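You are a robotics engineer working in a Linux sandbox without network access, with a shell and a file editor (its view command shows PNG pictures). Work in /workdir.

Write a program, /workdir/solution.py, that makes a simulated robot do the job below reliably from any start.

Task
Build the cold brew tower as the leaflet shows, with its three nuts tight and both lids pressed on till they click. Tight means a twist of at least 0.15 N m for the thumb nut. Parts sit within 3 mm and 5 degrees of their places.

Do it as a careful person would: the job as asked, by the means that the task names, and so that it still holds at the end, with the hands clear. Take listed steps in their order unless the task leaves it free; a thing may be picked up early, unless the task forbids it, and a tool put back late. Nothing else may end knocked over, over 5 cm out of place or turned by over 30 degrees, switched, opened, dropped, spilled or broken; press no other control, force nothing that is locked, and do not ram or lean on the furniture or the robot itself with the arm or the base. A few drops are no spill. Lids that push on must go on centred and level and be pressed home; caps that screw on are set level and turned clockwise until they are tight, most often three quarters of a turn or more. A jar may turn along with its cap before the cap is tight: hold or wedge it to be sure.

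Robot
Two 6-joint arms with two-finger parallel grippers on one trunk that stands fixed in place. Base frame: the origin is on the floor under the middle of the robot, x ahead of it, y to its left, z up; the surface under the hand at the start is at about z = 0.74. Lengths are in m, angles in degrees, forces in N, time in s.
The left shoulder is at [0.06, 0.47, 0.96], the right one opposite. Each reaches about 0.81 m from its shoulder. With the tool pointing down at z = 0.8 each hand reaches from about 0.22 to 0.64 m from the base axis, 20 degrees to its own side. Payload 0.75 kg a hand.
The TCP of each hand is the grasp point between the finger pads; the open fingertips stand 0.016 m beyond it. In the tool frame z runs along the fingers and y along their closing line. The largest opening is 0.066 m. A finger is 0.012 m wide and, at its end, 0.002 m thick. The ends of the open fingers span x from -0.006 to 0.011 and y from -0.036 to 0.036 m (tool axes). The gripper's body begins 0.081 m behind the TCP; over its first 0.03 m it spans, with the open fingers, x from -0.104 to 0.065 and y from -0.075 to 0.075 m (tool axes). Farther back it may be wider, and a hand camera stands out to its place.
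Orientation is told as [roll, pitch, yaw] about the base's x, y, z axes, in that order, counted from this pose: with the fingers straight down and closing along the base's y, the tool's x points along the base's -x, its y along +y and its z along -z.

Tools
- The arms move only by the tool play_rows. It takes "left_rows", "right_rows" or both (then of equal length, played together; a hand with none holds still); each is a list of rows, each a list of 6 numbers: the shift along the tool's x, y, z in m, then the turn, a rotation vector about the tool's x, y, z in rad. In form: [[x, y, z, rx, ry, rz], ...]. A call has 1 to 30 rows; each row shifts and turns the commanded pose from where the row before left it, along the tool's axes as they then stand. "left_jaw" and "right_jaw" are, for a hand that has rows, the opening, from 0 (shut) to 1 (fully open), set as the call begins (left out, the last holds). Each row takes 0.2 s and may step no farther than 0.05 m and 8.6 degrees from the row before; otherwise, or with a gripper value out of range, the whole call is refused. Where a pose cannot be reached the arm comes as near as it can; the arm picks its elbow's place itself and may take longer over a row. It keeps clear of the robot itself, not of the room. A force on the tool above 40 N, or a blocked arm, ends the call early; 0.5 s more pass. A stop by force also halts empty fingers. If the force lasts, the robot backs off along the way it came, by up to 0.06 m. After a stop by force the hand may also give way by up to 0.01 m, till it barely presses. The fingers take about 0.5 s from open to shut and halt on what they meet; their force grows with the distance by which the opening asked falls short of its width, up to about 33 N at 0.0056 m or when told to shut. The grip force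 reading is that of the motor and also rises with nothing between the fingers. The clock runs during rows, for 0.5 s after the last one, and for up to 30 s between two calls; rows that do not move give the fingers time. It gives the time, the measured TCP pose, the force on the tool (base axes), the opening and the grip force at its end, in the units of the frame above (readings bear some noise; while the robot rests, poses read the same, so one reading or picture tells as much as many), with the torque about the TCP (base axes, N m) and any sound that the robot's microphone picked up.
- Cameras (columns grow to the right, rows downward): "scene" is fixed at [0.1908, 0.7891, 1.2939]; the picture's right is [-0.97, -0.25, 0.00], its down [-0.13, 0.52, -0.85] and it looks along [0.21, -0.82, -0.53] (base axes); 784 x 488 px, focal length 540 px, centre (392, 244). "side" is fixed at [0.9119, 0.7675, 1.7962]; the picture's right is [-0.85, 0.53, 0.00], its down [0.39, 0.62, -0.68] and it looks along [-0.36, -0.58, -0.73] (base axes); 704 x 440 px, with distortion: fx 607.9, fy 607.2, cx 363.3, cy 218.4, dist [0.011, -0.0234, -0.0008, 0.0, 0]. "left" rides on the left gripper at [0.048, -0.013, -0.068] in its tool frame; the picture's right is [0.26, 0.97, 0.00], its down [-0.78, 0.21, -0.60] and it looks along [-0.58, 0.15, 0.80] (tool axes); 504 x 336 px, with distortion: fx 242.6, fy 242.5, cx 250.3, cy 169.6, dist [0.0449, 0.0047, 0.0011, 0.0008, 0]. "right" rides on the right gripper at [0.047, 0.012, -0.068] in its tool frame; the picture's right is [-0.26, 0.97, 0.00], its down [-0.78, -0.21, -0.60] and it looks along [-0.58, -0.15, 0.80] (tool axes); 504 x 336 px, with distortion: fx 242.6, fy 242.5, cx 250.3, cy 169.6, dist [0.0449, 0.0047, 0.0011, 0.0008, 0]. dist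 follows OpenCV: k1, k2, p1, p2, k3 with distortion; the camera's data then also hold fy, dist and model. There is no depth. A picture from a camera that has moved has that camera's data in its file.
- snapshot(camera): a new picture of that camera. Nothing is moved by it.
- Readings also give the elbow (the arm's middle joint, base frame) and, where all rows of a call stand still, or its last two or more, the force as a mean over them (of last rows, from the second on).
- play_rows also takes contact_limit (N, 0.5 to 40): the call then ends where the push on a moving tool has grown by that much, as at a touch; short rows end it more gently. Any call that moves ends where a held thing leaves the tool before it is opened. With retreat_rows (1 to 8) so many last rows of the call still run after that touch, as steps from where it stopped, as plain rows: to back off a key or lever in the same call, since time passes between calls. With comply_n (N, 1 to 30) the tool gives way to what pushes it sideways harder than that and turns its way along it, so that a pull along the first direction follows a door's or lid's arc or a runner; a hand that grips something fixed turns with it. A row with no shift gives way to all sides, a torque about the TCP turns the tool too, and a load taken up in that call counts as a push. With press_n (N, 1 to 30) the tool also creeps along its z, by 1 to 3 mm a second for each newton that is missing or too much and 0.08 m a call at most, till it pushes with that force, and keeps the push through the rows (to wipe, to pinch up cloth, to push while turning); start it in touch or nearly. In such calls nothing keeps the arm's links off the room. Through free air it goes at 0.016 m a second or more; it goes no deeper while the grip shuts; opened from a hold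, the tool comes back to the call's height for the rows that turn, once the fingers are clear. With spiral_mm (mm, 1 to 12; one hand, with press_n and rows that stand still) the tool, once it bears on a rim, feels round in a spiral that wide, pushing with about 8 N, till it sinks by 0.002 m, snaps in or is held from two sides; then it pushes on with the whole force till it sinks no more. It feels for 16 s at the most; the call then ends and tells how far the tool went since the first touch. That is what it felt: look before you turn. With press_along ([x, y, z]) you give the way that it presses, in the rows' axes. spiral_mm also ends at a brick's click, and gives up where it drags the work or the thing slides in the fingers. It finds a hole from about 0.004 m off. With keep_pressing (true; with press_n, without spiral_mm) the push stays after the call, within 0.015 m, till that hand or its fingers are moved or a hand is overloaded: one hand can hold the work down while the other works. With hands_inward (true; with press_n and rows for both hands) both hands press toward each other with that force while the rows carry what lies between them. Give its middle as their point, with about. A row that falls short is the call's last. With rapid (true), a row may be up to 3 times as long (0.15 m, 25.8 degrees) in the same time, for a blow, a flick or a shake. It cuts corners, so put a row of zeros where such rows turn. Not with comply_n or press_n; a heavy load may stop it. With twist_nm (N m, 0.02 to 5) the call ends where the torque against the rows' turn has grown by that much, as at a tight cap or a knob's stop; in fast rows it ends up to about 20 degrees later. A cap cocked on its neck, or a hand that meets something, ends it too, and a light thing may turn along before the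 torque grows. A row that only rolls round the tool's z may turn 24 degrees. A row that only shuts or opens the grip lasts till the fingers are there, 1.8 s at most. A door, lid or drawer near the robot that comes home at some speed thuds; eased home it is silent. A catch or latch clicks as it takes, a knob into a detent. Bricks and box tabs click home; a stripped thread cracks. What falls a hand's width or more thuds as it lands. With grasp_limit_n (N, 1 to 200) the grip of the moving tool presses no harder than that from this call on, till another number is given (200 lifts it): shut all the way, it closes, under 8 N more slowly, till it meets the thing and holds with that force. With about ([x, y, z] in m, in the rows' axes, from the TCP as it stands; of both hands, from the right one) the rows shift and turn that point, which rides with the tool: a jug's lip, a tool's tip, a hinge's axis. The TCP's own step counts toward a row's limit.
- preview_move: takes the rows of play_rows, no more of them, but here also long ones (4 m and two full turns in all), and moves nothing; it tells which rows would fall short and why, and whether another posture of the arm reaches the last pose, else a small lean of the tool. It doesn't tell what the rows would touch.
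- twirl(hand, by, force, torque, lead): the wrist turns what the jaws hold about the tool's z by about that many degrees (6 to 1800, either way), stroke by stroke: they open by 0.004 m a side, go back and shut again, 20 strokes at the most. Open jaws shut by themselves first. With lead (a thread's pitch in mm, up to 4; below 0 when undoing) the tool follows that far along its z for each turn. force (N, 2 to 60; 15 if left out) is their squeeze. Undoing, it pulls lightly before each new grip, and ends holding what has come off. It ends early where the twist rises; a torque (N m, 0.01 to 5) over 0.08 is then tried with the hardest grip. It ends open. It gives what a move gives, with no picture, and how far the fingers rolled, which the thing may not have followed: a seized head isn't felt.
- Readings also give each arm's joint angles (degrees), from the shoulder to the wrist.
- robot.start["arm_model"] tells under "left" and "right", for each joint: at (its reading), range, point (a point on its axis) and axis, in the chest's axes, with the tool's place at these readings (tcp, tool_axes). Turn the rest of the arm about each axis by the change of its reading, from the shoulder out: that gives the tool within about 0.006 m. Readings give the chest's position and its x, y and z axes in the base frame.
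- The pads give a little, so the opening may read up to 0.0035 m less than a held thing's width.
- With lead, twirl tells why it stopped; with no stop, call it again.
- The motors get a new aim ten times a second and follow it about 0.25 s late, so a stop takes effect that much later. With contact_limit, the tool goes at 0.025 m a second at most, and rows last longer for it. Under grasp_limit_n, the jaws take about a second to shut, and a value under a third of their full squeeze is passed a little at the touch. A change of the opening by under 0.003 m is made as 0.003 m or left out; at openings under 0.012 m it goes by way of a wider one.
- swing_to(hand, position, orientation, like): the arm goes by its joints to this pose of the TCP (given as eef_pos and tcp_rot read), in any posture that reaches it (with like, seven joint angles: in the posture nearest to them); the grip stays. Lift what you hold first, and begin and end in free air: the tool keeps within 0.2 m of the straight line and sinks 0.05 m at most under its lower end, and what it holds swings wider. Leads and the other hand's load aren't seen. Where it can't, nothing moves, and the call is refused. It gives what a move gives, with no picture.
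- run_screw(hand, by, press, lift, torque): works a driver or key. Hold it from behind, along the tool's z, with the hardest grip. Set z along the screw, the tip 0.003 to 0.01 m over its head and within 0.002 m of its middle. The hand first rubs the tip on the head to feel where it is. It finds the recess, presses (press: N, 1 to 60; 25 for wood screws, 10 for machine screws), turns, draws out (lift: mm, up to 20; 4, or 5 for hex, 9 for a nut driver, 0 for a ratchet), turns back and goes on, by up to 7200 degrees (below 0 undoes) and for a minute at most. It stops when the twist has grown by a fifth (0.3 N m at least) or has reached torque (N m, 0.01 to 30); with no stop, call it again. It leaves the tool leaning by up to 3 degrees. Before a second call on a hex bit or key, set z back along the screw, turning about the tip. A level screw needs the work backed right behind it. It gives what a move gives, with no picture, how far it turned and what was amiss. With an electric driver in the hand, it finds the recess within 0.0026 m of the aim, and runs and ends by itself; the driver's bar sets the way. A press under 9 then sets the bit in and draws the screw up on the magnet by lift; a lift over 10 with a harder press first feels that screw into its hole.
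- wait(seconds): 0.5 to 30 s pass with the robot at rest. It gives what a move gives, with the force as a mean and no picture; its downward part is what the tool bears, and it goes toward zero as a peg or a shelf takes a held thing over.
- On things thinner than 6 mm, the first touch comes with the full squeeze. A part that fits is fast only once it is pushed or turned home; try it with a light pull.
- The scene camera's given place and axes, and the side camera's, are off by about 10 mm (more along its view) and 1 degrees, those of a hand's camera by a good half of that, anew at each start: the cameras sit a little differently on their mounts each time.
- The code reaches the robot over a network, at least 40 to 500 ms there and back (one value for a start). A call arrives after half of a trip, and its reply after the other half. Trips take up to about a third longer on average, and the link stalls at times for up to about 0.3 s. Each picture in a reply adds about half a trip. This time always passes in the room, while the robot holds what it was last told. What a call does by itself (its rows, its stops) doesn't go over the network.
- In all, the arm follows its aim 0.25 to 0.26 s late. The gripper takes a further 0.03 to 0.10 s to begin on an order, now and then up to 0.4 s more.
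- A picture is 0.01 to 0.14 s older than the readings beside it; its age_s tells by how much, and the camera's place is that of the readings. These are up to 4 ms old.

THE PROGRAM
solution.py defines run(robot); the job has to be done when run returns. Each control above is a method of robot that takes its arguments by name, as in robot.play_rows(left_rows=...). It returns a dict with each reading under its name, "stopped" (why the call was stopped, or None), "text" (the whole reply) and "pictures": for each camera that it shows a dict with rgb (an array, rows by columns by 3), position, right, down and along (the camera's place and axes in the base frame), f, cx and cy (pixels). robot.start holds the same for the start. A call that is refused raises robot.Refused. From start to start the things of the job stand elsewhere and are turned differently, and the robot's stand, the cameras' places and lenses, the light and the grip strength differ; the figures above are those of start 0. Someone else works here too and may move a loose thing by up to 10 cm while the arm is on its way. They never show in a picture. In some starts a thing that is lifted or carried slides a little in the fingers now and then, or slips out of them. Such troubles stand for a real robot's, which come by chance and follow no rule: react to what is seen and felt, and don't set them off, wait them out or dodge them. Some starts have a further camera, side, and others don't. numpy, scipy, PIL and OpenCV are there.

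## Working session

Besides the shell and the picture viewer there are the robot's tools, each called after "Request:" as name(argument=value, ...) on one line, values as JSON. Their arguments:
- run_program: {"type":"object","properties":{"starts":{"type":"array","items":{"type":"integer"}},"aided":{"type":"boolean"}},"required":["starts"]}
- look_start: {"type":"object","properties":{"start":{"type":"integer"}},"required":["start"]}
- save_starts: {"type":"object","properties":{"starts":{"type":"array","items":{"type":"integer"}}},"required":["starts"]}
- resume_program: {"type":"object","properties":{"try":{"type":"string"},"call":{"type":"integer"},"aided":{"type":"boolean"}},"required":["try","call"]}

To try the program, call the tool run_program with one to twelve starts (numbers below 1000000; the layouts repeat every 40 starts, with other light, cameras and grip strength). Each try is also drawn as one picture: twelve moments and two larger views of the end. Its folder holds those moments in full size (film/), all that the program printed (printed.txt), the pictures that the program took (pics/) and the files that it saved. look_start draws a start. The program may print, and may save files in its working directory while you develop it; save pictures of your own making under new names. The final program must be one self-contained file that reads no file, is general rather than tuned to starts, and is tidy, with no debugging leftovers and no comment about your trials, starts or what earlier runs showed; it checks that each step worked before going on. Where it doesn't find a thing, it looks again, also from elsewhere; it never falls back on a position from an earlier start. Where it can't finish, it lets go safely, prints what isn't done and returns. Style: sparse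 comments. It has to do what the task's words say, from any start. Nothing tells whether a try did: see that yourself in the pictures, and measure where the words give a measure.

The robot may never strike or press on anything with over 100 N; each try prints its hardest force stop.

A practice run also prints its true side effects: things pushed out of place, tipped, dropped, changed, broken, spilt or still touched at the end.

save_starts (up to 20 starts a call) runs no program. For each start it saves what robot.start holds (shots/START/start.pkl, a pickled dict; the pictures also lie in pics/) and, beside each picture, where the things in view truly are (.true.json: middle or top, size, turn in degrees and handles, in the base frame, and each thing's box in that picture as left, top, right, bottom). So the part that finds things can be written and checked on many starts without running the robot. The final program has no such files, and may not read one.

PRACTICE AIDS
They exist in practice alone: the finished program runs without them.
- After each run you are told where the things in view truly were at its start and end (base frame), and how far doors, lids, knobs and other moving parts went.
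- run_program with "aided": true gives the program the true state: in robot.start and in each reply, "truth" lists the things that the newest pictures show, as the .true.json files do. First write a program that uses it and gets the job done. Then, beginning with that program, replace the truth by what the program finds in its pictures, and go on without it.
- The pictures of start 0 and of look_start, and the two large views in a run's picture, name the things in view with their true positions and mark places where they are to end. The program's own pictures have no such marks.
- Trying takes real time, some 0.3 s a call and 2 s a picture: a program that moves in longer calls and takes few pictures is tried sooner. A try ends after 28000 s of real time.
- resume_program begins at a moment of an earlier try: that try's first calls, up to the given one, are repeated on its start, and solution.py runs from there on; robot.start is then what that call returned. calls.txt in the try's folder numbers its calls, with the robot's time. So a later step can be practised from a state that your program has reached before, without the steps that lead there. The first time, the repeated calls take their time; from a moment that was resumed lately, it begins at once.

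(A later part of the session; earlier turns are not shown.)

```bash
cd /workdir; cat src/h_bench.py src/i_grips.py
```

```text
# ---------------------------------------------------------------- the bench

PARKED = {"left": np.radians([12, -22, 105, 0, 85, 0]), "right": np.radians([-12, -22, 105, 0, 85, 0])}
LEAFLET_AHEAD = np.array([0.79, -0.08, 0.87]), unit(np.array([0.87, 0, -0.5]))
KIT = collections.Counter(list(SHAPES) + 5 * ["sleeve"] + ["shelf", "nut", "nut"])
UNSEEN = [(0.48, -0.02, 0, 0.27, 0, 0.985), (0.7, 0, 0, 0.75, 0, 0.85)]


class Bench:
    """The arms, what is known of the things before them, and ways of looking."""

    def __init__(self, robot):
        self.arms = self.left, self.right = [Arm(robot, hand) for hand in SHOULDER]
        self.left.partner, self.right.partner = self.right, self.left
        self.leaflet, self.unseen = LEAFLET_AHEAD, UNSEEN
        self.things, self.built = [], []
        self.rng = np.random.default_rng(0)

    def space(self, arm, without=(), **options):
        rings = [ring for thing in self.things if not thing.holder and thing not in without for ring in thing.rings()]
        return Space(arm, self.unseen + rings, self.leaflet, **options)

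    def travel(self, arm, q, speed=0.18):
        for corner in self.space(arm).route(arm.q, q)[1:]:
            arm.go(corner, speed)

    def park(self, arm):
        if np.abs(arm.q - PARKED[arm.hand]).max() > 3 * DEG:
            self.travel(arm, PARKED[arm.hand])

    def wake(self):
        for arm in self.arms:
            arm.swing(arm.q - [0, max(0.02, (1.06 - arm.pose[2, 3]) / 0.45), 0, 0, 0, 0])
        for arm in self.arms:
            self.park(arm)

    def calibrate(self):
        views = []
        for attempt in range(3):
            for arm in self.arms:
                for q in telling_poses(arm, self.space(arm), self.leaflet[0], 7 if attempt else 12, self.rng):
                    self.travel(arm, q)
                    views.append(arm.look())
                self.park(arm)
            try:
                self.leaflet = calibrate(self.arms, views, self.leaflet)
                break
            except Trouble:
                if attempt == 2:
                    raise
        for arm in self.arms:
            own = [view for view in views if view.arm is arm]
            arm.white, arm.fingers = white_of(own), finger_offset(own)

    def survey(self, spots, count, earlier=()):
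        """Pictures, from as many sides as may be, of places on the table."""
        known = [thing for thing in self.things if not thing.astray and thing.shape.height > 0.08]

        def gain(view):
            rays = view.eye - spots
            return np.minimum(in_sight(view, spots, known) * np.maximum(rays[:, 2], 0) ** 0.5 / norm(rays) ** 2.5 / 12, 1)

        pool = []
        for arm in self.arms:
            space = self.space(arm, other=False)
            for spot, (swing, slant, distance) in zip(self.rng.choice(spots, 30 * count), self.rng.uniform(
                    [-45, 5, 0.2], [45, 55, 0.45], (30 * count, 3))):
                azimuth = bearing(spot - SHOULDER[arm.hand]) + swing * DEG
                q = joints(arm.hand, sighting(arm, spot, azimuth, slant * DEG, distance, low=5 * DEG))
                if q is not None and leeway(q) > 4 * DEG and q[4] > 12 * DEG and space.clearance(q, False) > 0.03:
                    pool.append((arm, q, gain(arm.glimpse(q))))
        covered, chosen, views = sum(map(gain, earlier), np.zeros(len(spots))), [], list(earlier)
        while pool and len(chosen) < count:
            arm, q, more = pool.pop(int(np.argmin([np.exp(-covered - more).sum() for _, _, more in pool])))
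            covered += more
            chosen.append((arm, q))
            pool = [entry for entry in pool if entry[0] is not arm or np.abs(entry[1] - q).max() > 12 * DEG]
        for arm in self.arms:
            tour = [q for owner, q in chosen if owner is arm]
            if tour:
                self.park(arm.partner)
            while tour:
                self.travel(arm, tour.pop(int(np.argmin([np.abs(q - arm.q).max() for q in tour]))))
                views.append(arm.look())
        return views

    def take_stock(self, centre, reach, count, earlier=()):
        """Looks over the table round a point, for parts that have left their places and for those that are missing."""
        spots = np.array(list(itertools.product(np.arange(0.25, 0.8, 0.04), np.arange(-0.74, 0.66, 0.04), (0.76, 0.82))))
        beside = np.abs(spots[:, 1] - self.leaflet[0][1]) > 0.2
        spots = spots[(((spots - self.leaflet[0]) @ self.leaflet[1] < 0) | beside) & (norm(spots[:, :2] - centre[:2]) < reach)]
        views = self.survey(spots, count, earlier)
        doubtful = [thing for thing in self.things if thing.astray]
        sure = [thing for thing in self.things if not thing.astray]
        doubtful += [thing for thing in sure if thing not in self.built and norm(thing.place[:2] - centre[:2]) < reach
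                     and likeness(Thing(thing.name, thing.seat), views, set(sure) - {thing}) < 0.5]
        sure = [thing for thing in sure if thing not in doubtful]
        wanted = list((KIT - collections.Counter(thing.name for thing in sure)).elements())
        found = find(wanted, views, sure, spots.min(0)[:2] - 0.04, spots.max(0)[:2] + 0.04)
        say('stock', reach, 'doubt', [t.name for t in doubtful], 'wanted', wanted if sure else '', 'found', [(t.name, (t.place * 1000).round().tolist()) for t in found] if sure else len(found))  #D
        keep('stock', views[len(earlier):], found or self.things[:1], self); dump_stock(self, views, spots)  #D
        for new in found:
            old = min((thing for thing in doubtful if thing.name == new.name),
                      key=lambda thing: norm(thing.place - new.place), default=None)
            if old:
                doubtful.remove(old)
                old.seat, old.astray = new.seat, False
            else:
                self.things.append(new)
        return views

    def search(self, thing):
        """Finds a part that isn't where it was: first near that place, then all over the table."""
        thing.astray, views = True, []
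        for reach, count in ((0.16, 7), (0.25, 8), (2.0, 16)):
            views = self.take_stock(thing.place, reach, count, views)
            if not thing.astray:
                return
        raise Trouble(f"the {thing.name} is nowhere to be seen")

    def missing(self):
        return KIT - collections.Counter(thing.name for thing in self.things)

    def prepare(self):
        """Finds the arms' errors, the parts and the bare mat."""
        views = []
        for count in (18, 10, 10, 10):
            if self.missing():
                views = self.take_stock(self.leaflet[0], 2.0, count, views)
                self.built = [thing for thing in self.things if thing.name == "base"]
                self.unseen = UNSEEN[len(self.built):]
        if not self.built:
            raise Trouble("the base is nowhere to be seen")
        self.unseen = []
        self.map_mat(views)

    def map_mat(self, views):
        """For points on the table: how far the bare mat reaches round them."""
        base = self.built[0]
        grid = np.dstack(np.meshgrid(np.arange(0.18, 0.7, 0.005), np.arange(-0.4, 0.35, 0.005), [base.place[2]]))
        points = grid.reshape(-1, 3)
        colours = np.ma.median(np.ma.masked_invalid(colours_at(points, views, self.things)), 0)
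        distance = norm(points - base.place)
        mat = np.ma.median(colours[(distance > 0.08) & (distance < 0.1)], 0)
        unlike = (norm(np.ma.filled((colours - mat) * [0.25, 1, 1], 0)) > 0.15) & (distance > 0.08)
        unlike = ndimage.binary_opening(unlike.reshape(grid.shape[:2]), np.ones((3, 3)))
        self.mat = points, ndimage.distance_transform_edt(np.pad(~unlike, 1))[1:-1, 1:-1].ravel() * 0.005

    def room_at(self, points, without):
        """How far points on the table are from all that stands about."""
        rings = [ring for thing in self.things if thing not in without and not thing.holder for ring in thing.rings()]
        return gap_to_rings(points, np.array(rings) * [1, 1, 0, 1, 0, 1] - [0, 0, 1, 0, 0, 0])

    def free_spots(self, radius, without):
        points, bare = self.mat
        points = points[bare > radius]
        return points[self.room_at(points, without) > radius]


# ---------------------------------------------------------------- choosing grips

PAD = np.array([3.5, 0, 10]) * MM
Grip = collections.namedtuple("Grip", "aside height width opening force tilts")
Way = collections.namedtuple("Way", "mark tool path")


def grips(aside, height, width, opening, force, tilts):
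    """Ways to hold a part: where the pads' middle lies from its axis and above its foot, and the jaws' widths, in mm."""
    return [Grip(side * MM, height * MM, width * MM, opening * MM, force, np.radians(tilts)) for side in {aside, -aside}]


GRIPS = {"coaster": grips(0, 12, 58.4, 66, 12, range(30, 56, 5)),
         "beaker": grips(23.5, 56, 3, 16, 15, range(50, 61, 5)) + grips(0, 52, 50, 64, 12, range(70, 81, 5)),
         "brown lid": grips(15.5, 18, 21, 29, 20, range(9, 14)) + grips(0, 15, 51.8, 66, 15, (20, 35, 50)),
         "cup": grips(0, 57, 46, 60, 12, range(60, 81, 5)) + grips(21.5, 60, 3, 16, 15, range(50, 61, 5)),
         "filter": grips(0, 57, 12.6, 30, 15, range(20, 71, 10)),
         "sleeve": grips(0, 84, 18, 36, 20, range(35, 76, 10)),
         "shelf": grips(42, 4, 52, 66, 200, range(20, 61, 10)) + grips(42, 8.5, 52, 66, 200, range(20, 61, 10)),
         "nut": grips(0, 11, 25, 42, 15, range(0, 51, 10)),
         "tank": grips(0, 60, 58, 66, 12, range(20, 66, 10)),
         "pale lid": grips(0, 15, 59.8, 66, 20, range(15, 56, 10)),
         "needle": grips(0, 86, 16, 34, 15, range(20, 71, 10))}


def seat_in(arm, grip, tilt, pad=PAD):
    """The pose in the tool of a part that is held upright."""
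    axes = aim(0.0, tilt)
    return inverse(frame(axes, [0, grip.aside, grip.height] - axes @ (pad + arm.fingers)))


def lowest(arm, tool, opening):
    return carry(tool, arm.points(True, opening, False))[:, 2].min()


def comfort(path):
    """About 1 for a path that stays well off the joints' ends, the stretched elbow and the straight wrist."""
    bent = np.abs(path[:, 4]).min() * (np.ptp(np.sign(path[:, 4])) == 0)
    return min(leeway(path) / (10 * DEG), (bent - 8 * DEG) / (12 * DEG))


def way_down(space, tool, rise):
    """The tool's way straight down to a pose; its mark is above 0 where it will do and about 1 where it is good."""
    path = trace(space.hand, shifted(tool, spaced(rise, 0, 0.06)[:, None] * UP))
    if path is None or comfort(path) < 0:
        return Way(-9.0, tool, None)
    ease = min(comfort(path), 1.5)
    room = min(space.clearance(q) for q in path[::-1][:3]) / (9 * MM)
    return Way(min(ease, room, 1) * (1 + 0.1 * (ease + min(room, 2) - np.abs(path[:, 3]).max() / 2)), tool, path)


def best_way(space, pose, seat, rise, threefold=False):
    """The best way down to a part that is to sit so in the tool, over the turns that leave the part the same."""
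    def best(turns):
        ways = [way_down(space, tool, rise) for tool in pose @ frame(turn(2, np.radians(turns))) @ inverse(seat)]
        return max(zip(ways, turns), key=lambda pair: pair[0].mark)

    way, angle = best(range(0, 360, 120 if threefold else 6))
    return way if threefold or not -0.3 < way.mark < 1 else best(range(angle - 4, angle + 5))[0]


def aligned(tool, load, target):
    """The pose near the tool's in which it holds its load at the target."""
    spin = bearing((inverse(target) @ tool @ load.seat)[:, 0])
    return target @ frame(turn(2, spin - wrap(spin, 120 * DEG) * (load.name == "shelf"))) @ inverse(load.seat)


def in_hand(thing):
    """The twists by which a held thing may differ from what is known."""
    back = inverse(thing.seat)
    shifts, turns = back[:3, :3] * [1.5 * MM, MM, 1.5 * MM], back[:3, :3] * [1.2 * DEG, 3 * DEG, 1.2 * DEG]
    return np.block([[shifts, np.cross(carry(back, PAD), turns.T).T], [np.zeros((3, 3)), turns]])
```

```bash
cd /workdir; cat src/j_hands.py
```

```text
# ---------------------------------------------------------------- handling parts

STANDING = np.array([2.5 * MM, 2.5 * MM, 1.5 * MM, 0, 0, 3 * DEG])
LEANING = np.array([0, 0, 0, 2 * DEG, 2 * DEG, 0])


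def surface(thing):
    return thing.outside[::1 + len(thing.shape.skin) // 30]


def lean(pose):
    return np.arccos(np.clip(pose[2, 2], -1, 1))


def at_rest(thing):
    return STANDING + LEANING * (thing.name == "needle" or lean(thing.pose) > DEG)


class Hands(Bench):
    """Looking closely, taking parts up and setting them down."""

    def viewpoints(self, arm, probes, count, slants, distances, through=()):
        """One or two postures from which the places of some points are best measured."""
        centre, space, pool = probes.mean(0), self.space(arm), []
        things = [thing for thing in self.things if thing not in through and not thing.astray]
        for azimuth, slant, distance in itertools.product(range(0, 360, 15), slants, distances):
            q = joints(arm.hand, sighting(arm, centre, azimuth * DEG, slant * DEG, distance, low=self.rng.uniform(12, 21) * DEG))
            if q is not None and comfort(q[None]) > 0.3 and space.clearance(q, False) > 0.022:
                view = arm.glimpse(q)
                ray = unit(centre - view.eye)
                pool.append((q, in_sight(view, probes, things).mean() ** 2 * (np.eye(3) - np.outer(ray, ray)) / distance**2))
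        if not pool:
            return []
        postures, gains = map(np.array, zip(*pool))
        picks = np.array(list(itertools.combinations_with_replacement(range(len(pool)), count)))
        doubt = np.trace(np.linalg.inv(gains[picks].sum(1) + np.eye(3)), axis1=1, axis2=2)
        effort = np.abs(postures[picks] - arm.q).max(2).mean(1) + np.ptp(postures[picks], axis=1).max(1)

        @functools.cache
        def reachable(index):
            try:
                return bool(space.route(arm.q, postures[index], 0))
            except Trouble:
                return False

        order = np.argsort(doubt * (1 + 0.1 * effort) * self.rng.uniform(1, 1.1, len(picks)))
        return next((list(postures[pick]) for pick in picks[order] if all(map(reachable, pick))), [])

    def views_from(self, arm, postures):
        views = []
        for q in sorted(postures, key=lambda q: np.abs(q - arm.q).max()):
            if np.abs(q - arm.q).max() > 1.5 * DEG:
                self.travel(arm, q)
            views.append(arm.look())
        return views

    def watch(self, arm, thing, count, slants):
        if arm.width < 0.06:
            arm.jaws(FULLY_OPEN)
        distances = 0.11 + thing.shape.height / 2 + thing.shape.radius + np.array([0.02, 0.06, 0.12, 0.2])
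        return self.views_from(arm, self.viewpoints(arm, surface(thing), count, slants, distances, [thing]))

    def nearest_arm(self, place):
        return min(self.arms, key=lambda arm: norm(place - SHOULDER[arm.hand]))

    def in_tower(self, place):
        return norm(place[:2] - self.built[0].place[:2]) < 0.09

    def inspect(self, thing):
        """Close views of a loose part, which is searched for if it has moved."""
        for _ in range(3):
            if thing.astray:
                self.search(thing)
            arm = self.nearest_arm(thing.place)
            self.park(arm.partner)
            steep = not (thing.shape.glass or self.in_tower(thing.place))
            if not self.in_tower(thing.place):
                self.unseen = [(*thing.place[:2], 0, 0.1, 0, thing.top - 0.015)]
            views = self.watch(arm, thing, 2, (25, 40, 55) if steep else (45, 60, 70))
            self.unseen, was = [], thing.seat
            score = likeness(thing, views, self.things, at_rest(thing))
            say('inspect', thing.name, round(score, 2), (thing.place - was[:3, 3]) * 1000, thing.place * 1000); keep('inspect', views, [thing], self)  #D
            if score > 0.6:
                return views
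            thing.seat, thing.astray = was, True
        raise Trouble(f"the {thing.name} can't be made out")

    def rise_over(self, place):
        """How far a part has to be lifted from a place to be clear of what is round it."""
        if not self.in_tower(place):
            return 0.07
        return max(part.top for part in self.built) + 0.014 - place[2]

    def plan(self, arm, thing, target):
        """The grip with which an arm best takes a part and brings it to a target: mark, grip and way down to the part."""
        best, shelf = (0.0, None, None), thing.name == "shelf"
        bottom = thing.outside[:, 2].min()
        floor = bottom - 0.01 * (bottom > self.built[0].place[2] + 0.011)
        for grip in GRIPS[thing.name]:
            here = self.space(arm, [thing], width=self.opening(thing, grip), other=False)
            there = self.space(arm, [thing], width=min(grip.opening, grip.width + 7 * MM), other=False)
            for tilt, spin in itertools.product(grip.tilts, range(0, 120, 6 if shelf else 120)):
                seat = seat_in(arm, grip, tilt) @ frame(turn(2, spin * DEG))
                put = best_way(there, target, seat, self.rise_over(target[:3, 3]), shelf)
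                worth = put.mark * (1 - 0.3 * (shelf and grip.height > 5 * MM))
                if worth > best[0]:
                    take = best_way(here, thing.pose, seat, self.rise_over(thing.place), shelf)
                    mark = min(worth, 0.8 * take.mark + 0.2 * worth, 1.25 * take.mark)
                    if mark > best[0] and lowest(arm, take.tool, grip.opening) > floor:
                        best = mark, grip, take
        return best

    def opening(self, thing, grip):
        return min(grip.opening, grip.width + 9 * MM) if self.in_tower(thing.place) else grip.opening

    def take(self, arm, thing, grip, way, views):
        """Grips a part, after a last look from just above it, and lifts it."""
        seat, opening, lift = inverse(way.tool) @ thing.pose, self.opening(thing, grip), self.rise_over(thing.place)
        rise = thing.top - carry(way.tool, PAD)[2] + 0.02
        self.park(arm.partner)
        arm.jaws(opening)
        self.travel(arm, way.path[0])
        arm.line(shifted(way.tool, rise * UP))
        view, was = arm.look(), thing.seat
        share, count = fit(thing, [view], self.things, at_rest(thing))
        thing.seat = was
        score = likeness(thing, [view, *views], self.things, 0.5 * at_rest(thing))
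        say('last look', round(share, 2), count, round(score, 2), (thing.place - was[:3, 3]) * 1000); keep('last', [view], [thing], self)  #D
        if share < (0.2 if thing.shape.glass else 0.35) or score < 0.5:
            thing.seat = was
            raise Trouble(f"the {thing.name} has moved")
        goal = thing.pose @ inverse(seat)
        arm.settle(shifted(goal, (rise - 0.009) * UP), 0.8 * MM, 3, PAD)
        arm.line(goal, 0.04)
        arm.settle(goal, 1.0 * MM, 2, PAD)
        arm.jaws(0, grip.force)
        say('grip', round(arm.width * 1000, 1), (carry(arm.pose, PAD) - carry(goal, PAD)) * 1000)  #D
        if not -4.5 * MM < arm.width - grip.width < 3.5 * MM or arm.width < 0.7 * MM:
            arm.jaws(opening)
            raise Trouble(f"the {thing.name} wasn't caught")
        thing.seat = inverse(arm.pose) @ thing.pose
        thing.seat[1, 3] = (thing.seat[1, 3] + seat[1, 3]) / 2
        thing.holder, arm.load, arm.grip = arm, thing, grip
        arm.line(shifted(arm.pose, lift * UP), 0.06)
        self.regard(arm, [arm.look()])

    def regard(self, arm, views):
        """Measures how a part sits in the hand; tells whether it could."""
        load, was, fits = arm.load, arm.load.seat, []
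        enough = 0.36 if load.shape.glass else 0.6
        for scale in (1, 2.5, 5):
            load.seat = was
            share, count = fit(load, views, self.things, scale * in_hand(load))
            fits.append((share - 0.02 * scale, load.seat))
            if share > enough:
                break
        share, load.seat = max(fits, key=lambda pair: pair[0])
        d = inverse(was) @ load.seat; say('in hand', len(fits), round(share, 2), count, 'pad', (carry(inverse(d), carry(inverse(was), PAD)) - carry(inverse(was), PAD)) * -1000, 'foot', d[:3, 3] * 1000, np.degrees(to_rotvec(load.seat[:3, :3] @ was[:3, :3].T)), round(arm.width * 1000, 1)); keep('hand', views, [load], self)  #D
        if share < 0.6 * enough:
            load.seat = was
        return share >= 0.6 * enough

    def way_in(self, arm, target, tool=None):
        """The way down that brings the load to a target: the best one, or the one near a pose of the tool."""
        load, rise = arm.load, self.rise_over(target[:3, 3])
        space = self.space(arm, width=min(arm.grip.opening, arm.width + 7 * MM), load=False, other=False)
        if tool is None:
            return best_way(space, target, load.seat, rise, load.name == "shelf")
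        return way_down(space, aligned(tool, load, target), rise)

    def let_go(self, arm, back=()):
        """Opens the fingers a little and draws them straight up and off the part."""
        load, pose = arm.load, arm.load.pose
        arm.unload(pose)
        arm.jaws(min(arm.grip.opening, arm.width + 9 * MM))
        if len(back):
            arm.follow(back)
        arm.line(shifted(arm.pose, 0.012 * UP), 0.04)
        clear = max(load.top, load.place[2] + self.rise_over(load.place) - 0.014) + 0.028
        arm.line(shifted(arm.pose, max(clear - arm.pose[2, 3], 0.01) * UP))
        arm.ahead = []

    def places_for(self, thing):
        """Free places where a part may be set down, some way apart, the nearest first."""
        spots, places = self.free_spots(thing.shape.radius + 0.02, [thing]), []
        for spot in spots[np.argsort(norm(spots - thing.place))]:
            if all(norm(spot - place) > 0.03 for place in places):
                places.append(spot)
        return places[:16]

    def set_down(self, arm, places):
        load = arm.load
        turns = range(0, 120, 10 if load.name == "shelf" else 120)
        for least, place in itertools.product((0.6, 0.2), places):
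            way = max((self.way_in(arm, frame(turn(2, angle * DEG), place)) for angle in turns), key=lambda way: way.mark)
            if way.mark > least:
                target = way.tool @ load.seat
                self.travel(arm, way.path[0])
                self.regard(arm, [arm.look()])
                arm.line(shifted(aligned(way.tool, load, target), 0.008 * UP))
                arm.line(shifted(aligned(way.tool, load, target), -1.5 * MM * UP), 0.025)
                self.let_go(arm)
                load.seat = frame(target[:3, :3], [*load.place[:2], place[2]])
                say('set down', load.name, load.place * 1000)  #D
                return
        raise Trouble(f"no place to set the {load.name} down")

    def best_plan(self, thing, target):
        return max(((*self.plan(arm, thing, target), arm) for arm in self.arms), key=lambda plan: plan[0])

    def relay(self, thing, target, views):
        """Moves a part to a place from where it can be brought to its target."""
        was, options = thing.seat, []
        for place in self.places_for(thing):
            thing.seat = frame(turn(2, bearing(was[:, 0])), place)
            onward, middle, thing.seat = self.best_plan(thing, target)[0], thing.seat, was
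            if onward > 0.25:
                mark, *plan = self.best_plan(thing, middle)
                options.append((min(mark, onward), place, plan))
                if sum(option[0] > 0.4 for option in options) > 1:
                    break
        mark, place, plan = max(options, key=lambda option: option[0], default=(0, None, None))
        say('relay', thing.name, mark, place)  #D
        if mark < 0.25:
            raise Trouble(f"no grip for the {thing.name}")
        grip, way, arm = plan
        self.take(arm, thing, grip, way, views)
        self.set_down(arm, [place, *self.places_for(thing)])

    def loose(self, name):
        return [thing for thing in self.things if thing.name == name and thing not in self.built]

    def fetch(self, name, target):
        """Takes a loose part up so that it can be brought to a target; gives the arm that holds it."""
        for _ in range(3):
            if not self.loose(name):
                self.take_stock(target[:3, 3], 2.0, 18)
            loose = self.loose(name)
            for thing in sorted(loose, key=lambda thing: norm(thing.place - target[:3, 3]) - thing.astray):
                views = self.inspect(thing)
                mark, grip, way, arm = self.best_plan(thing, target)
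                say('plan', name, arm.hand, round(mark, 2), grip and (round(grip.aside, 4), round(np.degrees(np.arccos(-way.tool[2, 2]))), np.degrees(way.path[-1]).round()))  #D
                if mark > 0.25:
                    self.take(arm, thing, grip, way, views)
                    return arm
            if loose:
                self.relay(thing, target, views)
        raise Trouble(f"no {name} can be had")

    def back_out(self, arm):
        """Leaves a place that was entered from the side."""
        if arm.way_out is not None:
            arm.line(arm.pose @ frame(None, arm.way_out), 0.05)
            arm.way_out = None

    def get_clear(self, arm):
        """Draws an arm out of a tight place, and up as far as it must or can."""
        arm.ahead, arm.bias = [], np.zeros(6)
        self.back_out(arm)
        pose, path = arm.pose, [arm.q]
        low = arm.load.place if arm.load else pose[:3, 3] - 0.016 * UP
        for height in np.arange(0.005, self.rise_over(low) if self.in_tower(low) else 0.86 - pose[2, 3], 0.005):
            q = joints(arm.hand, shifted(pose, height * UP), path[-1])
            if q is None or leeway(q) < min(leeway(path[0]), 0) - DEG:
                break
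            path.append(q)
        if len(path) > 1:
            arm.follow(path[1:], 0.05)
```

```bash
cd /workdir; sed -n 1,270p src/k_tower.py
```

```text
# ---------------------------------------------------------------- the tower

Step = collections.namedtuple("Step", "name mate place entry")


def step(name, mate, height, entry, where=(0, 0, 0)):
    """A part's foot ends at a height in its mate's frame; they first meet when it is higher by entry. Both in mm."""
    return Step(name, mate, where + height * MM * UP, entry * MM)


LEAFLET = [step("coaster", "base", 16.3, 4), step("beaker", "coaster", 9.3, 3.7), step("brown lid", "beaker", 52, 8),
           *(step("sleeve", "base", 20, 215, post) for post in POSTS), step("shelf", "base", 115, 120),
           step("cup", "shelf", -12.3, 20.3), step("filter", "cup", 23, 41),
           *(step("sleeve", "base", 123, 112, post) for post in POSTS), step("shelf", "base", 218, 17),
           *(step("nut", "base", 231.5, 3.5, post) for post in POSTS),
           step("tank", "shelf", -8, 16), step("pale lid", "tank", 64, 8), step("needle", "pale lid", -58.3, 74.5)]
IN_TOWER = np.array([MM, MM, MM, 0.5 * DEG, 0.5 * DEG, DEG])
PER_VIEW = np.repeat([1.5 * MM, 0.3 * DEG], 3)
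FINGERTIP = np.array([8.5, 0, 16]) * MM
ROD_TIP = turned([(0, 3, 190, 235)], [(2.3, 235)])
NUT_TRAVEL, PITCH, TIGHT = 5.5 * MM, MM, 0.22


def touching(arm, tilt, tip):
    """The pose in the tool of a level face that the fingertips touch."""
    return seat_in(arm, Grip(0, 0, 0, 0, 0, 0), tilt, tip)


class Builder(Hands):
    """The leaflet's steps."""

    def mate(self, step):
        return [part for part in self.built if part.name == step.mate][-1]

    def target(self, step):
        return self.mate(step).pose @ frame(None, step.place)

    def refit_tower(self, views, scale=1):
        """Moves all that is built onto the views, and then each view onto it; tells whether they show it."""
        base = self.built[0]
        solid = [part.shape.at(carry(inverse(base.seat), part.place)) for part in self.built[1:] if not part.shape.glass]
        whole = Thing("tower", base.seat, sum(solid, base.shape))
        loose = [thing for thing in self.things if thing not in self.built and not thing.astray]
        fit(whole, views, loose, np.array([2 * MM * scale] * 2 + [MM, 0.15 * DEG, 0.15 * DEG, 1.5 * DEG * scale]))
        seat, moves, found, sought = whole.seat, {}, 0, 0
        for view in views:
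            share, count = fit(whole, [view], loose, PER_VIEW)
            found, sought = found + count, sought + count / max(share, 0.01)
            if share > 0.55:
                moves[view] = seat @ inverse(whole.seat)
            whole.seat = seat
        move = seat @ inverse(base.seat)
        say('tower', round(found / (sought + 1), 2), found, (whole.place - base.place) * 1000, np.degrees(to_rotvec(move[:3, :3])), round(np.degrees(lean(seat)), 2), [(v.arm.hand[0], round(norm(carry(m, base.place + 0.15 * UP) - base.place - 0.15 * UP) * 1000, 1)) for v, m in moves.items()]); keep('tower', views, [whole], self)  #D
        if found < 0.55 * sought + 5:
            return False
        for view, by in moves.items():
            view.move(by)
        for part in self.built:
            part.seat = move @ part.seat
        return True

    def confirm_tower(self, views):
        if not self.refit_tower(views):
            raise Trouble("the tower isn't where it was")

    def find_tower(self):
        base = self.built[0]
        if len(self.built) == 1:
            return self.inspect(base)
        views = []
        for arm in self.arms:
            self.park(arm.partner)
            views += self.watch(arm, base, 1, (45, 60))
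        if not any([self.refit_tower(views, scale) for scale in (6, 2, 1)]):
            raise Trouble("the tower isn't where it was")

    def ways_to_post(self, arm, grip, poses, post):
        """Marks and tool poses for holding a post while the base goes through some poses, the best first."""
        base, start, spaces, options = self.built[0], self.built[0].seat, [], []
        for base.seat in (poses[0], poses[-1]):
            spaces.append(self.space(arm, width=grip.opening, other=len(poses) == 1))
        base.seat = start
        for tilt, swing in itertools.product(grip.tilts, range(-60, 61, 10)):
            places = carry(poses, post[None])[:, 0]
            tools = frame(turn(2, bearing(places[0] - SHOULDER[arm.hand]) + swing * DEG), places) @ inverse(seat_in(arm, grip, tilt))
            path = trace(arm.hand, [tools[0] @ frame(None, -0.04 * UP), *tools])
            if path is not None:
                ends = (way_down(space, tool, 0.0).mark for space, tool in zip(spaces, tools[[0, -1]]))
                options.append((min(comfort(path), *ends) - abs(swing) / 400, tools))
        return max(options, key=lambda option: option[0], default=(0, None))

    def hold_post(self, arm, grip, tool):
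        base = self.built[0]
        tool = inverse(base.seat) @ tool
        arm.jaws(grip.opening)
        self.travel(arm, joints(arm.hand, base.seat @ tool @ frame(None, -0.04 * UP)))
        self.confirm_tower([arm.look()])
        arm.way_out = -0.05 * UP
        arm.line(base.seat @ tool, 0.05)
        arm.settle(base.seat @ tool, 1.2 * MM, 2)
        arm.jaws(0, grip.force)
        say('post', arm.hand, arm.width * 1000)  #D
        if abs(arm.width - grip.width) > 4 * MM:
            raise Trouble("the post wasn't caught")

    def leave_post(self, arm, grip):
        arm.jaws(grip.opening)
        self.back_out(arm)

    def stand(self):
        """Slides the base to where both arms reach over it, with a rod towards each shoulder."""
        base = self.built[0]
        for _ in range(5):
            self.inspect(base)
            spots = [spot for spot in self.free_spots(0.088, self.built)
                     if self.room_at(np.linspace(base.place, spot, 12)[2:], self.built).min() > 0.08] + [base.place]
            spot = min(spots, key=lambda spot: np.abs(spot[:2] - [0.335, -0.02]).sum())
            yaw = wrap(bearing(base.seat[:, 0]), 120 * DEG)
            base.seat = frame(turn(2, yaw), base.place)
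            say('stand', base.place * 1000, round(np.degrees(yaw), 1), 'to', spot * 1000)  #D
            if norm((spot - base.place)[:2]) < 0.012 and abs(yaw) < 8 * DEG:
                return
            self.slide(frame(None, [*spot[:2], base.place[2]]))
        raise Trouble("the base doesn't go where it is wanted")

    def slide(self, target):
        """Draws the base along by a rod in each hand, or with one hand if the other can't reach."""
        base, grip = self.built[0], grips(0, 58, 6, 26, 200, range(45, 76, 10))[0]
        poses = np.concatenate([[base.seat], blend(base.seat, target, 24)])
        plans = {arm: self.ways_to_post(arm, grip, poses, post) for arm, post in zip(self.arms, POSTS[1:])}
        say('slide', [round(p[0], 2) for p in plans.values()])  #D
        plans = {arm: tools for arm, (mark, tools) in plans.items() if mark > 0.25}
        if not plans:
            raise Trouble("the base is out of reach")
        for arm, tools in plans.items():
            self.hold_post(arm, grip, base.seat @ inverse(poses[0]) @ tools[0])
        next(iter(plans)).send(*(arm.orders(trace(arm.hand, tools[1:], arm.q)) for arm, tools in plans.items()))
        base.seat = target
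        for arm in plans:
            self.leave_post(arm, grip)

    def bring(self, arm, step):
        """Holds the load just over where it enters its mate; gives points round that entry."""
        load, watcher, way = arm.load, arm.partner, None
        for _ in range(3):
            way = self.way_in(arm, self.target(step))
            say('bring', round(way.mark, 2), None if way.path is None else np.degrees(way.path[[0, -1]]).round().tolist())  #D
            if way.mark < 0.08:
                break
            self.travel(arm, way.path[0])
            arm.ahead, view, planned = list(forward(arm.hand, way.path)), arm.look(), way.mark
            self.regard(arm, [view])
            zone = carry(self.target(step), np.vstack([circle(min(load.shape.radius, 0.055), 8) + (step.entry + z) * UP
                                                       for z in (-0.01, 0.02)]))
            if watcher.width < 0.06:
                watcher.jaws(FULLY_OPEN)
            if step.entry + 0.01 < self.rise_over(zone.mean(0) - step.entry * UP):
                views = self.views_from(watcher, self.viewpoints(watcher, zone, 1 + (planned < 0.9), (45, 60), (0.2, 0.26)))
                self.confirm_tower([view, *views])
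            way = self.way_in(arm, self.target(step), way.tool)
            if way.mark > max(0.05, min(0.5 * planned, 0.25)):
                arm.line(shifted(way.tool, (load.place[2] - self.target(step)[2, 3]) * UP))
                arm.line(shifted(way.tool, (step.entry + 0.012) * UP))
                return zone
        raise Trouble(f"no way to bring the {load.name} in")

    def fit_mate(self, step, views):
        mate, others = self.mate(step), self.things
        was = mate.place  #D
        if step.mate == "base" and step.name != "coaster":
            tips = [ROD_TIP.at(post) for post in POSTS if step.name == "shelf" or norm((post - step.place)[:2]) < MM]
            others, mate = set(others) - {mate}, Thing("rods", mate.seat, sum(tips[1:], tips[0]))
        share, count = fit(mate, views, others, np.array([MM, MM, 0.6 * MM, 0, 0, 0]))
        say('mate', round(share, 2), count, (mate.place - was) * 1000)  #D
        self.mate(step).seat = mate.seat

    def gauge(self, arm, step, postures):
        """Measures the load against its mate in the other arm's views, and shifts the tower to where this arm would meet it."""
        load, views, own = arm.load, self.views_from(arm.partner, postures), arm.look()
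        if not self.regard(arm, [own]) and not self.regard(arm, [own, *views]):
            raise Trouble(f"the {step.name} can't be made out in the hand")
        self.confirm_tower([own, *views])
        self.fit_mate(step, views or [own])
        seat, foot = load.seat, load.place
        share, count = fit(load, views, self.things, np.repeat([1.5 * MM, DEG], 3))
        keep('gauge', views + [own], [arm.load, self.mate(step)], self)  #D
        say('against', round(share, 2), count, (load.place - foot) * 1000, np.degrees(to_rotvec(load.seat[:3, :3] @ seat[:3, :3].T)))  #D
        if share < (0.25 if load.shape.glass else 0.4):
            load.seat = seat
        miss = foot - load.place if views else foot - carry(own.tools[arm.hand], seat[:3, 3])
        load.seat = frame(load.seat[:3, :3], seat[:3, 3])
        for part in self.built:
            part.seat = shifted(part.seat, miss)

    def astray_by(self, part, step):
        """How far a part is beside and above its place, and how much it leans."""
        off = inverse(self.target(step)) @ part.pose
        return norm(off[:2, 3]), off[2, 3], lean(off)

    def snapped(self):
        return any("snap" in arm.heard for arm in self.arms)

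    def insert(self, arm, step):
        """Feels the held part into its mate; whenever it stands on the rim, it is measured afresh and aimed a little aside."""
        load, watcher, zone = arm.load, arm.partner, None
        depth, inside = max(step.entry - 0.007, -1.5 * MM), max(step.entry - 4 * MM, step.entry / 2) + 0.02 * (step.entry == 0)
        for attempt in range(20):
            if zone is None or attempt % 4 == 0:
                zone = self.bring(arm, step) if zone is None else zone
                postures = self.viewpoints(watcher, zone, 2, (50, 65, 80), (0.15, 0.19, 0.24, 0.3), [load, self.mate(step)])
            self.gauge(arm, step, postures)
            way = self.way_in(arm, self.target(step), arm.pose)
            say('off', (load.place - self.target(step)[:3, 3]) * 1000, round(np.degrees(apart(arm.pose, way.tool)[1]), 1), round(way.mark, 2))  #D
            if way.mark < 0.02:
                self.get_clear(arm)
                zone = None
                continue
            tool = shifted(way.tool, np.clip(0.2 * (attempt - 2), 0, 1.2) * MM * heading(2.4 * attempt))
            if apart(arm.pose, tool)[1] > 2 * DEG:
                arm.line(shifted(tool, (step.entry + 0.008) * UP), 0.04)
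            arm.settle(shifted(tool, (step.entry + 0.004) * UP), 0.5 * MM, 6, load.seat[:3, 3])
            was = load.place - self.target(step)[:3, 3]  #D
            arm.line(shifted(tool, depth * UP), 0.025)
            say('probed', was * 1000, (load.place - self.target(step)[:3, 3] - step.entry * UP) * 1000, arm.force)  #D
            if self.astray_by(load, step)[1] < inside + 2 * MM:
                self.gauge(arm, step, sorted(postures, key=lambda q: np.abs(q - watcher.q).max())[:1 + (step.entry < 0.006)])
            beside, above, slant = self.astray_by(load, step)
            say('in?', np.array([beside * 1000, (above - step.entry) * 1000, np.degrees(slant)]))  #D
            if beside < 4 * MM and above < inside and slant < 3.5 * DEG or self.snapped():
                return
            arm.line(shifted(tool, (step.entry + 0.01) * UP), 0.04)
        raise Trouble(f"the {step.name} doesn't go in")

    def lower(self, arm, step):
        """Lowers the load in stages, and eases it where it sticks."""
        load = arm.load
        for _ in range(3):
            goal = aligned(arm.pose, load, self.target(step))
            for height in spaced(max(self.astray_by(load, step)[1], -MM), -1.5 * MM, 0.04)[1:]:
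                arm.line(shifted(goal, height * UP), 0.04)
                say('lower', round(height * 1000), (load.place - self.target(step)[:3, 3] - height * UP) * 1000, arm.force)  #D
                if self.astray_by(load, step)[1] > height + 7 * MM:
                    break
            if self.astray_by(load, step)[1] < 6 * MM or self.snapped():
                return
            arm.line(shifted(arm.pose, 3 * MM * UP), 0.025)
            self.gauge(arm, step, self.viewpoints(arm.partner, surface(load), 2, (50, 65, 80), (0.19, 0.24, 0.3), [load]))

    def sits(self, arm, part, step, play=3 * MM):
        """Looks whether a part that was let go is in its place."""
        slants, views = (20, 40, 55) if part.name == "filter" else (45, 60, 75), []
        part.astray = False
        for watcher, count in ((arm.partner, 1), (arm, 1), (arm, 2)):
            views += self.watch(watcher, part, count, slants)
            if watcher is arm:
                self.confirm_tower(views)
                part.seat = self.target(step)
                share, count = fit(part, views, self.things, IN_TOWER * [2, 2, 2, 4, 4, 1])
                beside, above, slant = self.astray_by(part, step)
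                off = inverse(self.target(step)) @ part.pose; say('CHECK', part.name, round(share, 2), count, off[:3, 3] * 1000, np.degrees(off[:2, 2])); keep('check', views, [part, self.mate(step)], self)  #D
                seen = share > (0.28 if part.shape.glass else 0.45)
                if seen and beside < (3.3 if step.name == "coaster" else 4.5) * MM and above < play and slant < 3 * DEG:
                    shift = (part.place - self.target(step)[:3, 3]) * [1, 1, 0]
                    part.seat = shifted(self.target(step), shift * min(1, 1.5 * MM / (beside + 1e-9)))
                    return True
        part.astray = not seen
        return False
```

```bash
cd /workdir; sed -n 271,530p src/k_tower.py
```

```text
    def placed(self, step):
        """The part of a step, if it already sits in its place."""
        for part in self.loose(step.name):
            if self.astray_by(part, step)[0] < 0.012 and (self.sits(self.nearest_arm(part.place), part, step) or self.snapped()):
                return part

    def add(self, step):
        part = self.placed(step)
        if not part:
            arm = self.fetch(step.name, self.target(step))
            part = arm.load
            self.insert(arm, step)
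            self.lower(arm, step)
            self.let_go(arm, self.start_thread(arm, part) if step.name == "nut" else ())
            if not self.sits(arm, part, step):
                raise Trouble(f"the {part.name} isn't in its place")
        self.built.append(part)

    def pushes(self, step):
        """The ways to push the coaster home between two rods: mark, arm, direction from the base, first and last pose."""
        base = self.built[0]
        for arm, tilt, gap in itertools.product(self.arms, np.radians([45, 52]), np.radians([60, 180, 300])):
            seat = touching(arm, tilt, np.array([-2, 0, 16]) * MM) @ frame(None, [0.025, 0, -0.014])
            end = frame(turn(2, gap + np.pi), step.place) @ inverse(seat)
            start, space = shifted(end, 0.063 * heading(gap)), self.space(arm, self.loose("coaster"), width=0.016, other=False)
            mark = min(way_down(space, base.pose @ end, 0).mark, way_down(space, base.pose @ start, 0.07).mark)
            yield mark, arm, heading(gap), start, end

    def push(self, arm, start, end):
        base = self.built[0]
        self.park(arm.partner)
        arm.jaws(0.016)
        self.travel(arm, joints(arm.hand, shifted(base.pose @ start, 0.05 * UP)))
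        self.confirm_tower([arm.look()])
        arm.line(base.pose @ start)
        arm.settle(base.pose @ start, 0.8 * MM, 3)
        arm.way_out = (inverse(end) @ start)[:3, 3]
        arm.line(base.pose @ end, 0.025)
        self.back_out(arm)
        arm.line(shifted(arm.pose, 0.05 * UP))

    def lay_coaster(self, step):
        """The open hand doesn't pass between the rods, so the coaster is set on the plate and pushed into its recess."""
        self.stand()
        coaster = next((part for part in self.loose("coaster") if not part.astray and self.astray_by(part, step)[0] < 0.065), None)
        if not coaster:
            side = max(self.pushes(step), key=lambda push: push[0] + 0.3 * (push[1] is self.right))[2]
            beside = Step("coaster", "base", 0.048 * side + 0.02 * UP, 0)
            arm = self.fetch("coaster", self.target(beside))
            coaster = arm.load
            self.insert(arm, beside)
            self.let_go(arm)
        for _ in range(3):
            off = carry(inverse(self.target(step)), coaster.place)
            _, arm, _, start, end = max(self.pushes(step), key=lambda push: (
                push[0] > 0.25, round(push[2] @ off, 6), push[0] + 0.3 * (push[1] is self.right)))
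            self.push(arm, start, end)
            coaster.seat = self.target(step)
            if self.sits(arm, coaster, step):
                return self.built.append(coaster)
            if coaster.astray:
                break
        raise Trouble("the coaster isn't in its place")

    def press(self, step):
        """Presses a lid home with the fingertips, harder and harder till it snaps."""
        lid, ways = self.built[-1], []
        top = lid.pose @ frame(None, lid.shape.height * UP)
        for arm, tilt in itertools.product(self.arms, np.radians([0, 9, 11, 13, 20, 30, 45, 60])):
            space = self.space(arm, [lid], width=0.022, other=False)
            way = best_way(space, top, touching(arm, tilt, FINGERTIP), self.rise_over(top[:3, 3]))
            ways.append((min(way.mark, 0.5) + 0.5 * np.cos(tilt) + 0.05 * way.mark, way, arm))
        _, way, arm = max(ways, key=lambda entry: entry[0])
        say('press', arm.hand, round(way.mark, 2), round(np.degrees(np.arccos(-way.tool[2, 2]))))  #D
        self.park(arm.partner)
        arm.jaws(0.022)
        self.travel(arm, way.path[0])
        arm.line(shifted(way.tool, 0.008 * UP))
        arm.settle(shifted(way.tool, 0.005 * UP), 0.8 * MM, 4)
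        for force in range(3, 37, 3):
            arm.bear(shifted(way.tool, -MM * UP), FINGERTIP + arm.fingers, force)
            say('force', force, (carry(arm.pose, FINGERTIP) - carry(way.tool, FINGERTIP)) * 1000, arm.force, arm.heard)  #D
            if self.snapped() or norm(arm.force) > 34:
                break
        arm.line(shifted(way.tool, 0.01 * UP), 0.03)
        self.get_clear(arm)

    def close(self, step):
        self.add(step)
        try:
            if not self.snapped():
                self.press(step)
        finally:
            lid = self.built.pop()
        if not self.snapped():
            raise Trouble(f"the {lid.name} doesn't snap on")
        self.built.append(lid)

    def swing_round(self, arm, tool, axis, way, space, most):
        """The joints' path as far as the tool can go round an upright axis, one way or the other."""
        path, back = [joints(arm.hand, tool, arm.q if arm.load else None)], shifted(tool, -axis)
        while path[0] is not None and 5 * len(path) <= most:
            q = joints(arm.hand, shifted(frame(turn(2, way * 5 * DEG * len(path))) @ back, axis), path[-1])
            if q is None or comfort(q[None]) < 0.4 or len(path) % 3 == 0 and space.clearance(q) < 0.008:
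                break
            path.append(q)
        return path

    def start_thread(self, arm, nut):
        """Turns a nut that was just set on; gives the way back."""
        space = self.space(arm, self.built, load=False)
        tool = shifted(aligned(arm.pose, nut, frame(None, nut.place)), -1.5 * MM * UP)
        path = self.swing_round(arm, tool, nut.place, -1, space, 120)
        say('start thread', 5 * len(path) - 5)  #D
        arm.follow(path, 0.12)
        return path[::-1]

    def stroke_for(self, nut):
        """The arm that can turn a nut farthest, and its tool's poses through a stroke, as seen from the nut."""
        options = []
        for arm, tilt in itertools.product(self.arms, np.radians([0, 4, 8, 12, 16, 22, 30, 40])):
            tool = frame(turn(2, bearing(nut.place - SHOULDER[arm.hand]))) @ inverse(seat_in(arm, GRIPS["nut"][0], tilt))
            space = self.space(arm, self.built, width=0.04, other=False)
            back, on = (5 * len(self.swing_round(arm, shifted(tool, nut.place), nut.place, way, space, 105)) - 10 for way in (1, -1))
            angles = np.radians(np.arange(back, -on - 1, -5))
            options.append((back + on - 3 * tilt / DEG if min(back, on) >= 0 else -999, arm,
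                            frame(turn(2, angles), np.outer(angles - back * DEG, UP) * PITCH / (2 * np.pi)) @ tool))
        mark, arm, stroke = max(options, key=lambda option: option[0])
        if len(stroke) < 8:
            raise Trouble("no way to turn the nut")
        return arm, stroke

    def twist(self, arm, nut, stroke):
        """One stroke with the hardest grip; tells whether it was ended by the nut's resistance."""
        arm.settle(shifted(stroke[0], nut.place), 1.2 * MM, 1, PAD)
        arm.jaws(0)
        if abs(arm.width - GRIPS["nut"][0].width) > 4 * MM:
            raise Trouble("the nut wasn't caught")
        stopped = False
        try:
            arm.follow(trace(arm.hand, shifted(stroke, nut.place - 0.5 * MM * UP), arm.q), rest=0, twist_nm=TIGHT)
        except Halted as halt:
            stopped = "torque" in str(halt)
            if "force" in str(halt) and not stopped:
                raise
        say('turn', round(np.degrees(apart(arm.pose, stroke[0])[1])), 'of', 5 * len(stroke) - 5, stopped, 'h', round((nut.place[2] - self.built[0].place[2]) * 1000, 1), 'tz', round(-arm.torque @ arm.pose[:3, 2], 3), round(arm.width * 1000, 1), arm.force, arm.heard)  #D
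        arm.jaws(0.04)
        return stopped

    def keep_track(self, nut, view, slack):
        """Measures a nut on its rod; the tower is taken to have moved only as far as the slack doesn't explain."""
        was = nut.seat
        if fit(nut, [view], self.things, np.repeat([2 * MM, 0], 3))[0] < 0.4:
            nut.seat = was
            raise Trouble("the nut can't be made out")
        aside = (nut.place - was[:3, 3]) * [1, 1, 0]
        say('nut seen', aside * 1000)  #D
        nut.seat = shifted(nut.seat, -aside)
        for part in self.built:
            part.seat = shifted(part.seat, aside * max(0, 1 - slack / (norm(aside) + 1e-9)))

    def screw(self, step):
        """Turns a nut down in strokes, while the other hand holds a post, till it resists twice running."""
        nut, base, grip = self.built[-1], self.built[0], grips(0, 70, 18, 36, 15, range(55, 81, 5))[0]
        arm, stroke = self.stroke_for(nut)
        helper, middle, stops = arm.partner, len(stroke) // 2, 0

        def swing_to(index):
            here = np.argmin([apart(arm.pose, pose)[1] for pose in stroke])
            arm.follow(trace(arm.hand, shifted(stroke[spaced(here, index, 1).round().astype(int)], nut.place), arm.q))

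        self.park(arm)
        posts = [post for post in POSTS if norm((post - step.place)[:2]) > 0.01]
        mark, tools = max((self.ways_to_post(helper, grip, base.seat[None], post) for post in posts), key=lambda way: way[0])
        say('screw', arm.hand, round(np.degrees(np.arccos(-stroke[0][2, 2]))), 5 * len(stroke), 'hold', round(mark, 2))  #D
        if mark < 0.1:
            raise Trouble("no way to hold the tower")
        self.hold_post(helper, grip, tools[0])
        arm.jaws(0.04)
        self.travel(arm, joints(arm.hand, shifted(stroke[middle], nut.place + 0.03 * UP)))
        arm.line(shifted(stroke[middle], nut.place), 0.04)
        for strokes in range(2 + 9 * 72 // len(stroke)):
            swing_to(0)
            self.keep_track(nut, arm.look(), 2 * MM * bool(strokes))
            stops = (stops + 1) * self.twist(arm, nut, stroke)
            if stops == 2:
                break
        swing_to(middle)
        self.get_clear(arm)
        self.leave_post(helper, grip)
        self.find_tower()
        if not self.sits(arm, nut, step._replace(place=step.place - NUT_TRAVEL * UP), 2 * MM) or stops < 2:
            raise Trouble("the nut doesn't get tight")

    def recover(self):
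        """Frees and empties the hands."""
        self.unseen = []
        for arm in self.arms:
            if not arm.load and arm.width < 0.03:
                arm.jaws(arm.width + 0.016)
            self.get_clear(arm)
        for arm in self.arms:
            if not arm.load:
                self.park(arm)
        for arm in self.arms:
            if arm.load:
                self.regard(arm, [arm.look()])
                self.set_down(arm, self.places_for(arm.load))

    def persist(self, action, *arguments):
        """Does something, and after a mishap sets things right and does it again."""
        for attempt in range(7):
            try:
                if attempt:
                    self.recover()
                    if self.built:
                        self.find_tower()
                return action(*arguments)
            except Exception as error:
                say('TROUBLE', repr(error) if isinstance(error, Trouble) else _tb.format_exc())  #D
                trouble = error
        raise Trouble(trouble)

    def carry_out(self, step):
        for arm in self.arms:
            arm.heard = ""
        self.persist({"coaster": self.lay_coaster, "brown lid": self.close, "pale lid": self.close}.get(step.name, self.add), step)
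        if step.name == "nut":
            self.persist(self.screw, step)

    def finish(self):
        for _ in range(3):
            try:
                self.recover()
                for arm in self.arms:
                    self.park(arm)
                return
            except Exception as error:
                print(f"While clearing the hands: {error}")


def run(robot):
    builder, steps = Builder(robot), list(LEAFLET)
    try:
        builder.wake()
        builder.persist(builder.calibrate)
        builder.persist(builder.prepare)
        while steps:
            checkpoint(builder, str(len(LEAFLET) - len(steps))); say('=====', steps[0].name)  #D
            builder.carry_out(steps[0])
            steps.pop(0)
        print("The tower is built.")
    except Exception as error:
        print(f"Stopped: {error}. Not done: {', '.join(step.name for step in steps)}.")
    builder.finish()
```

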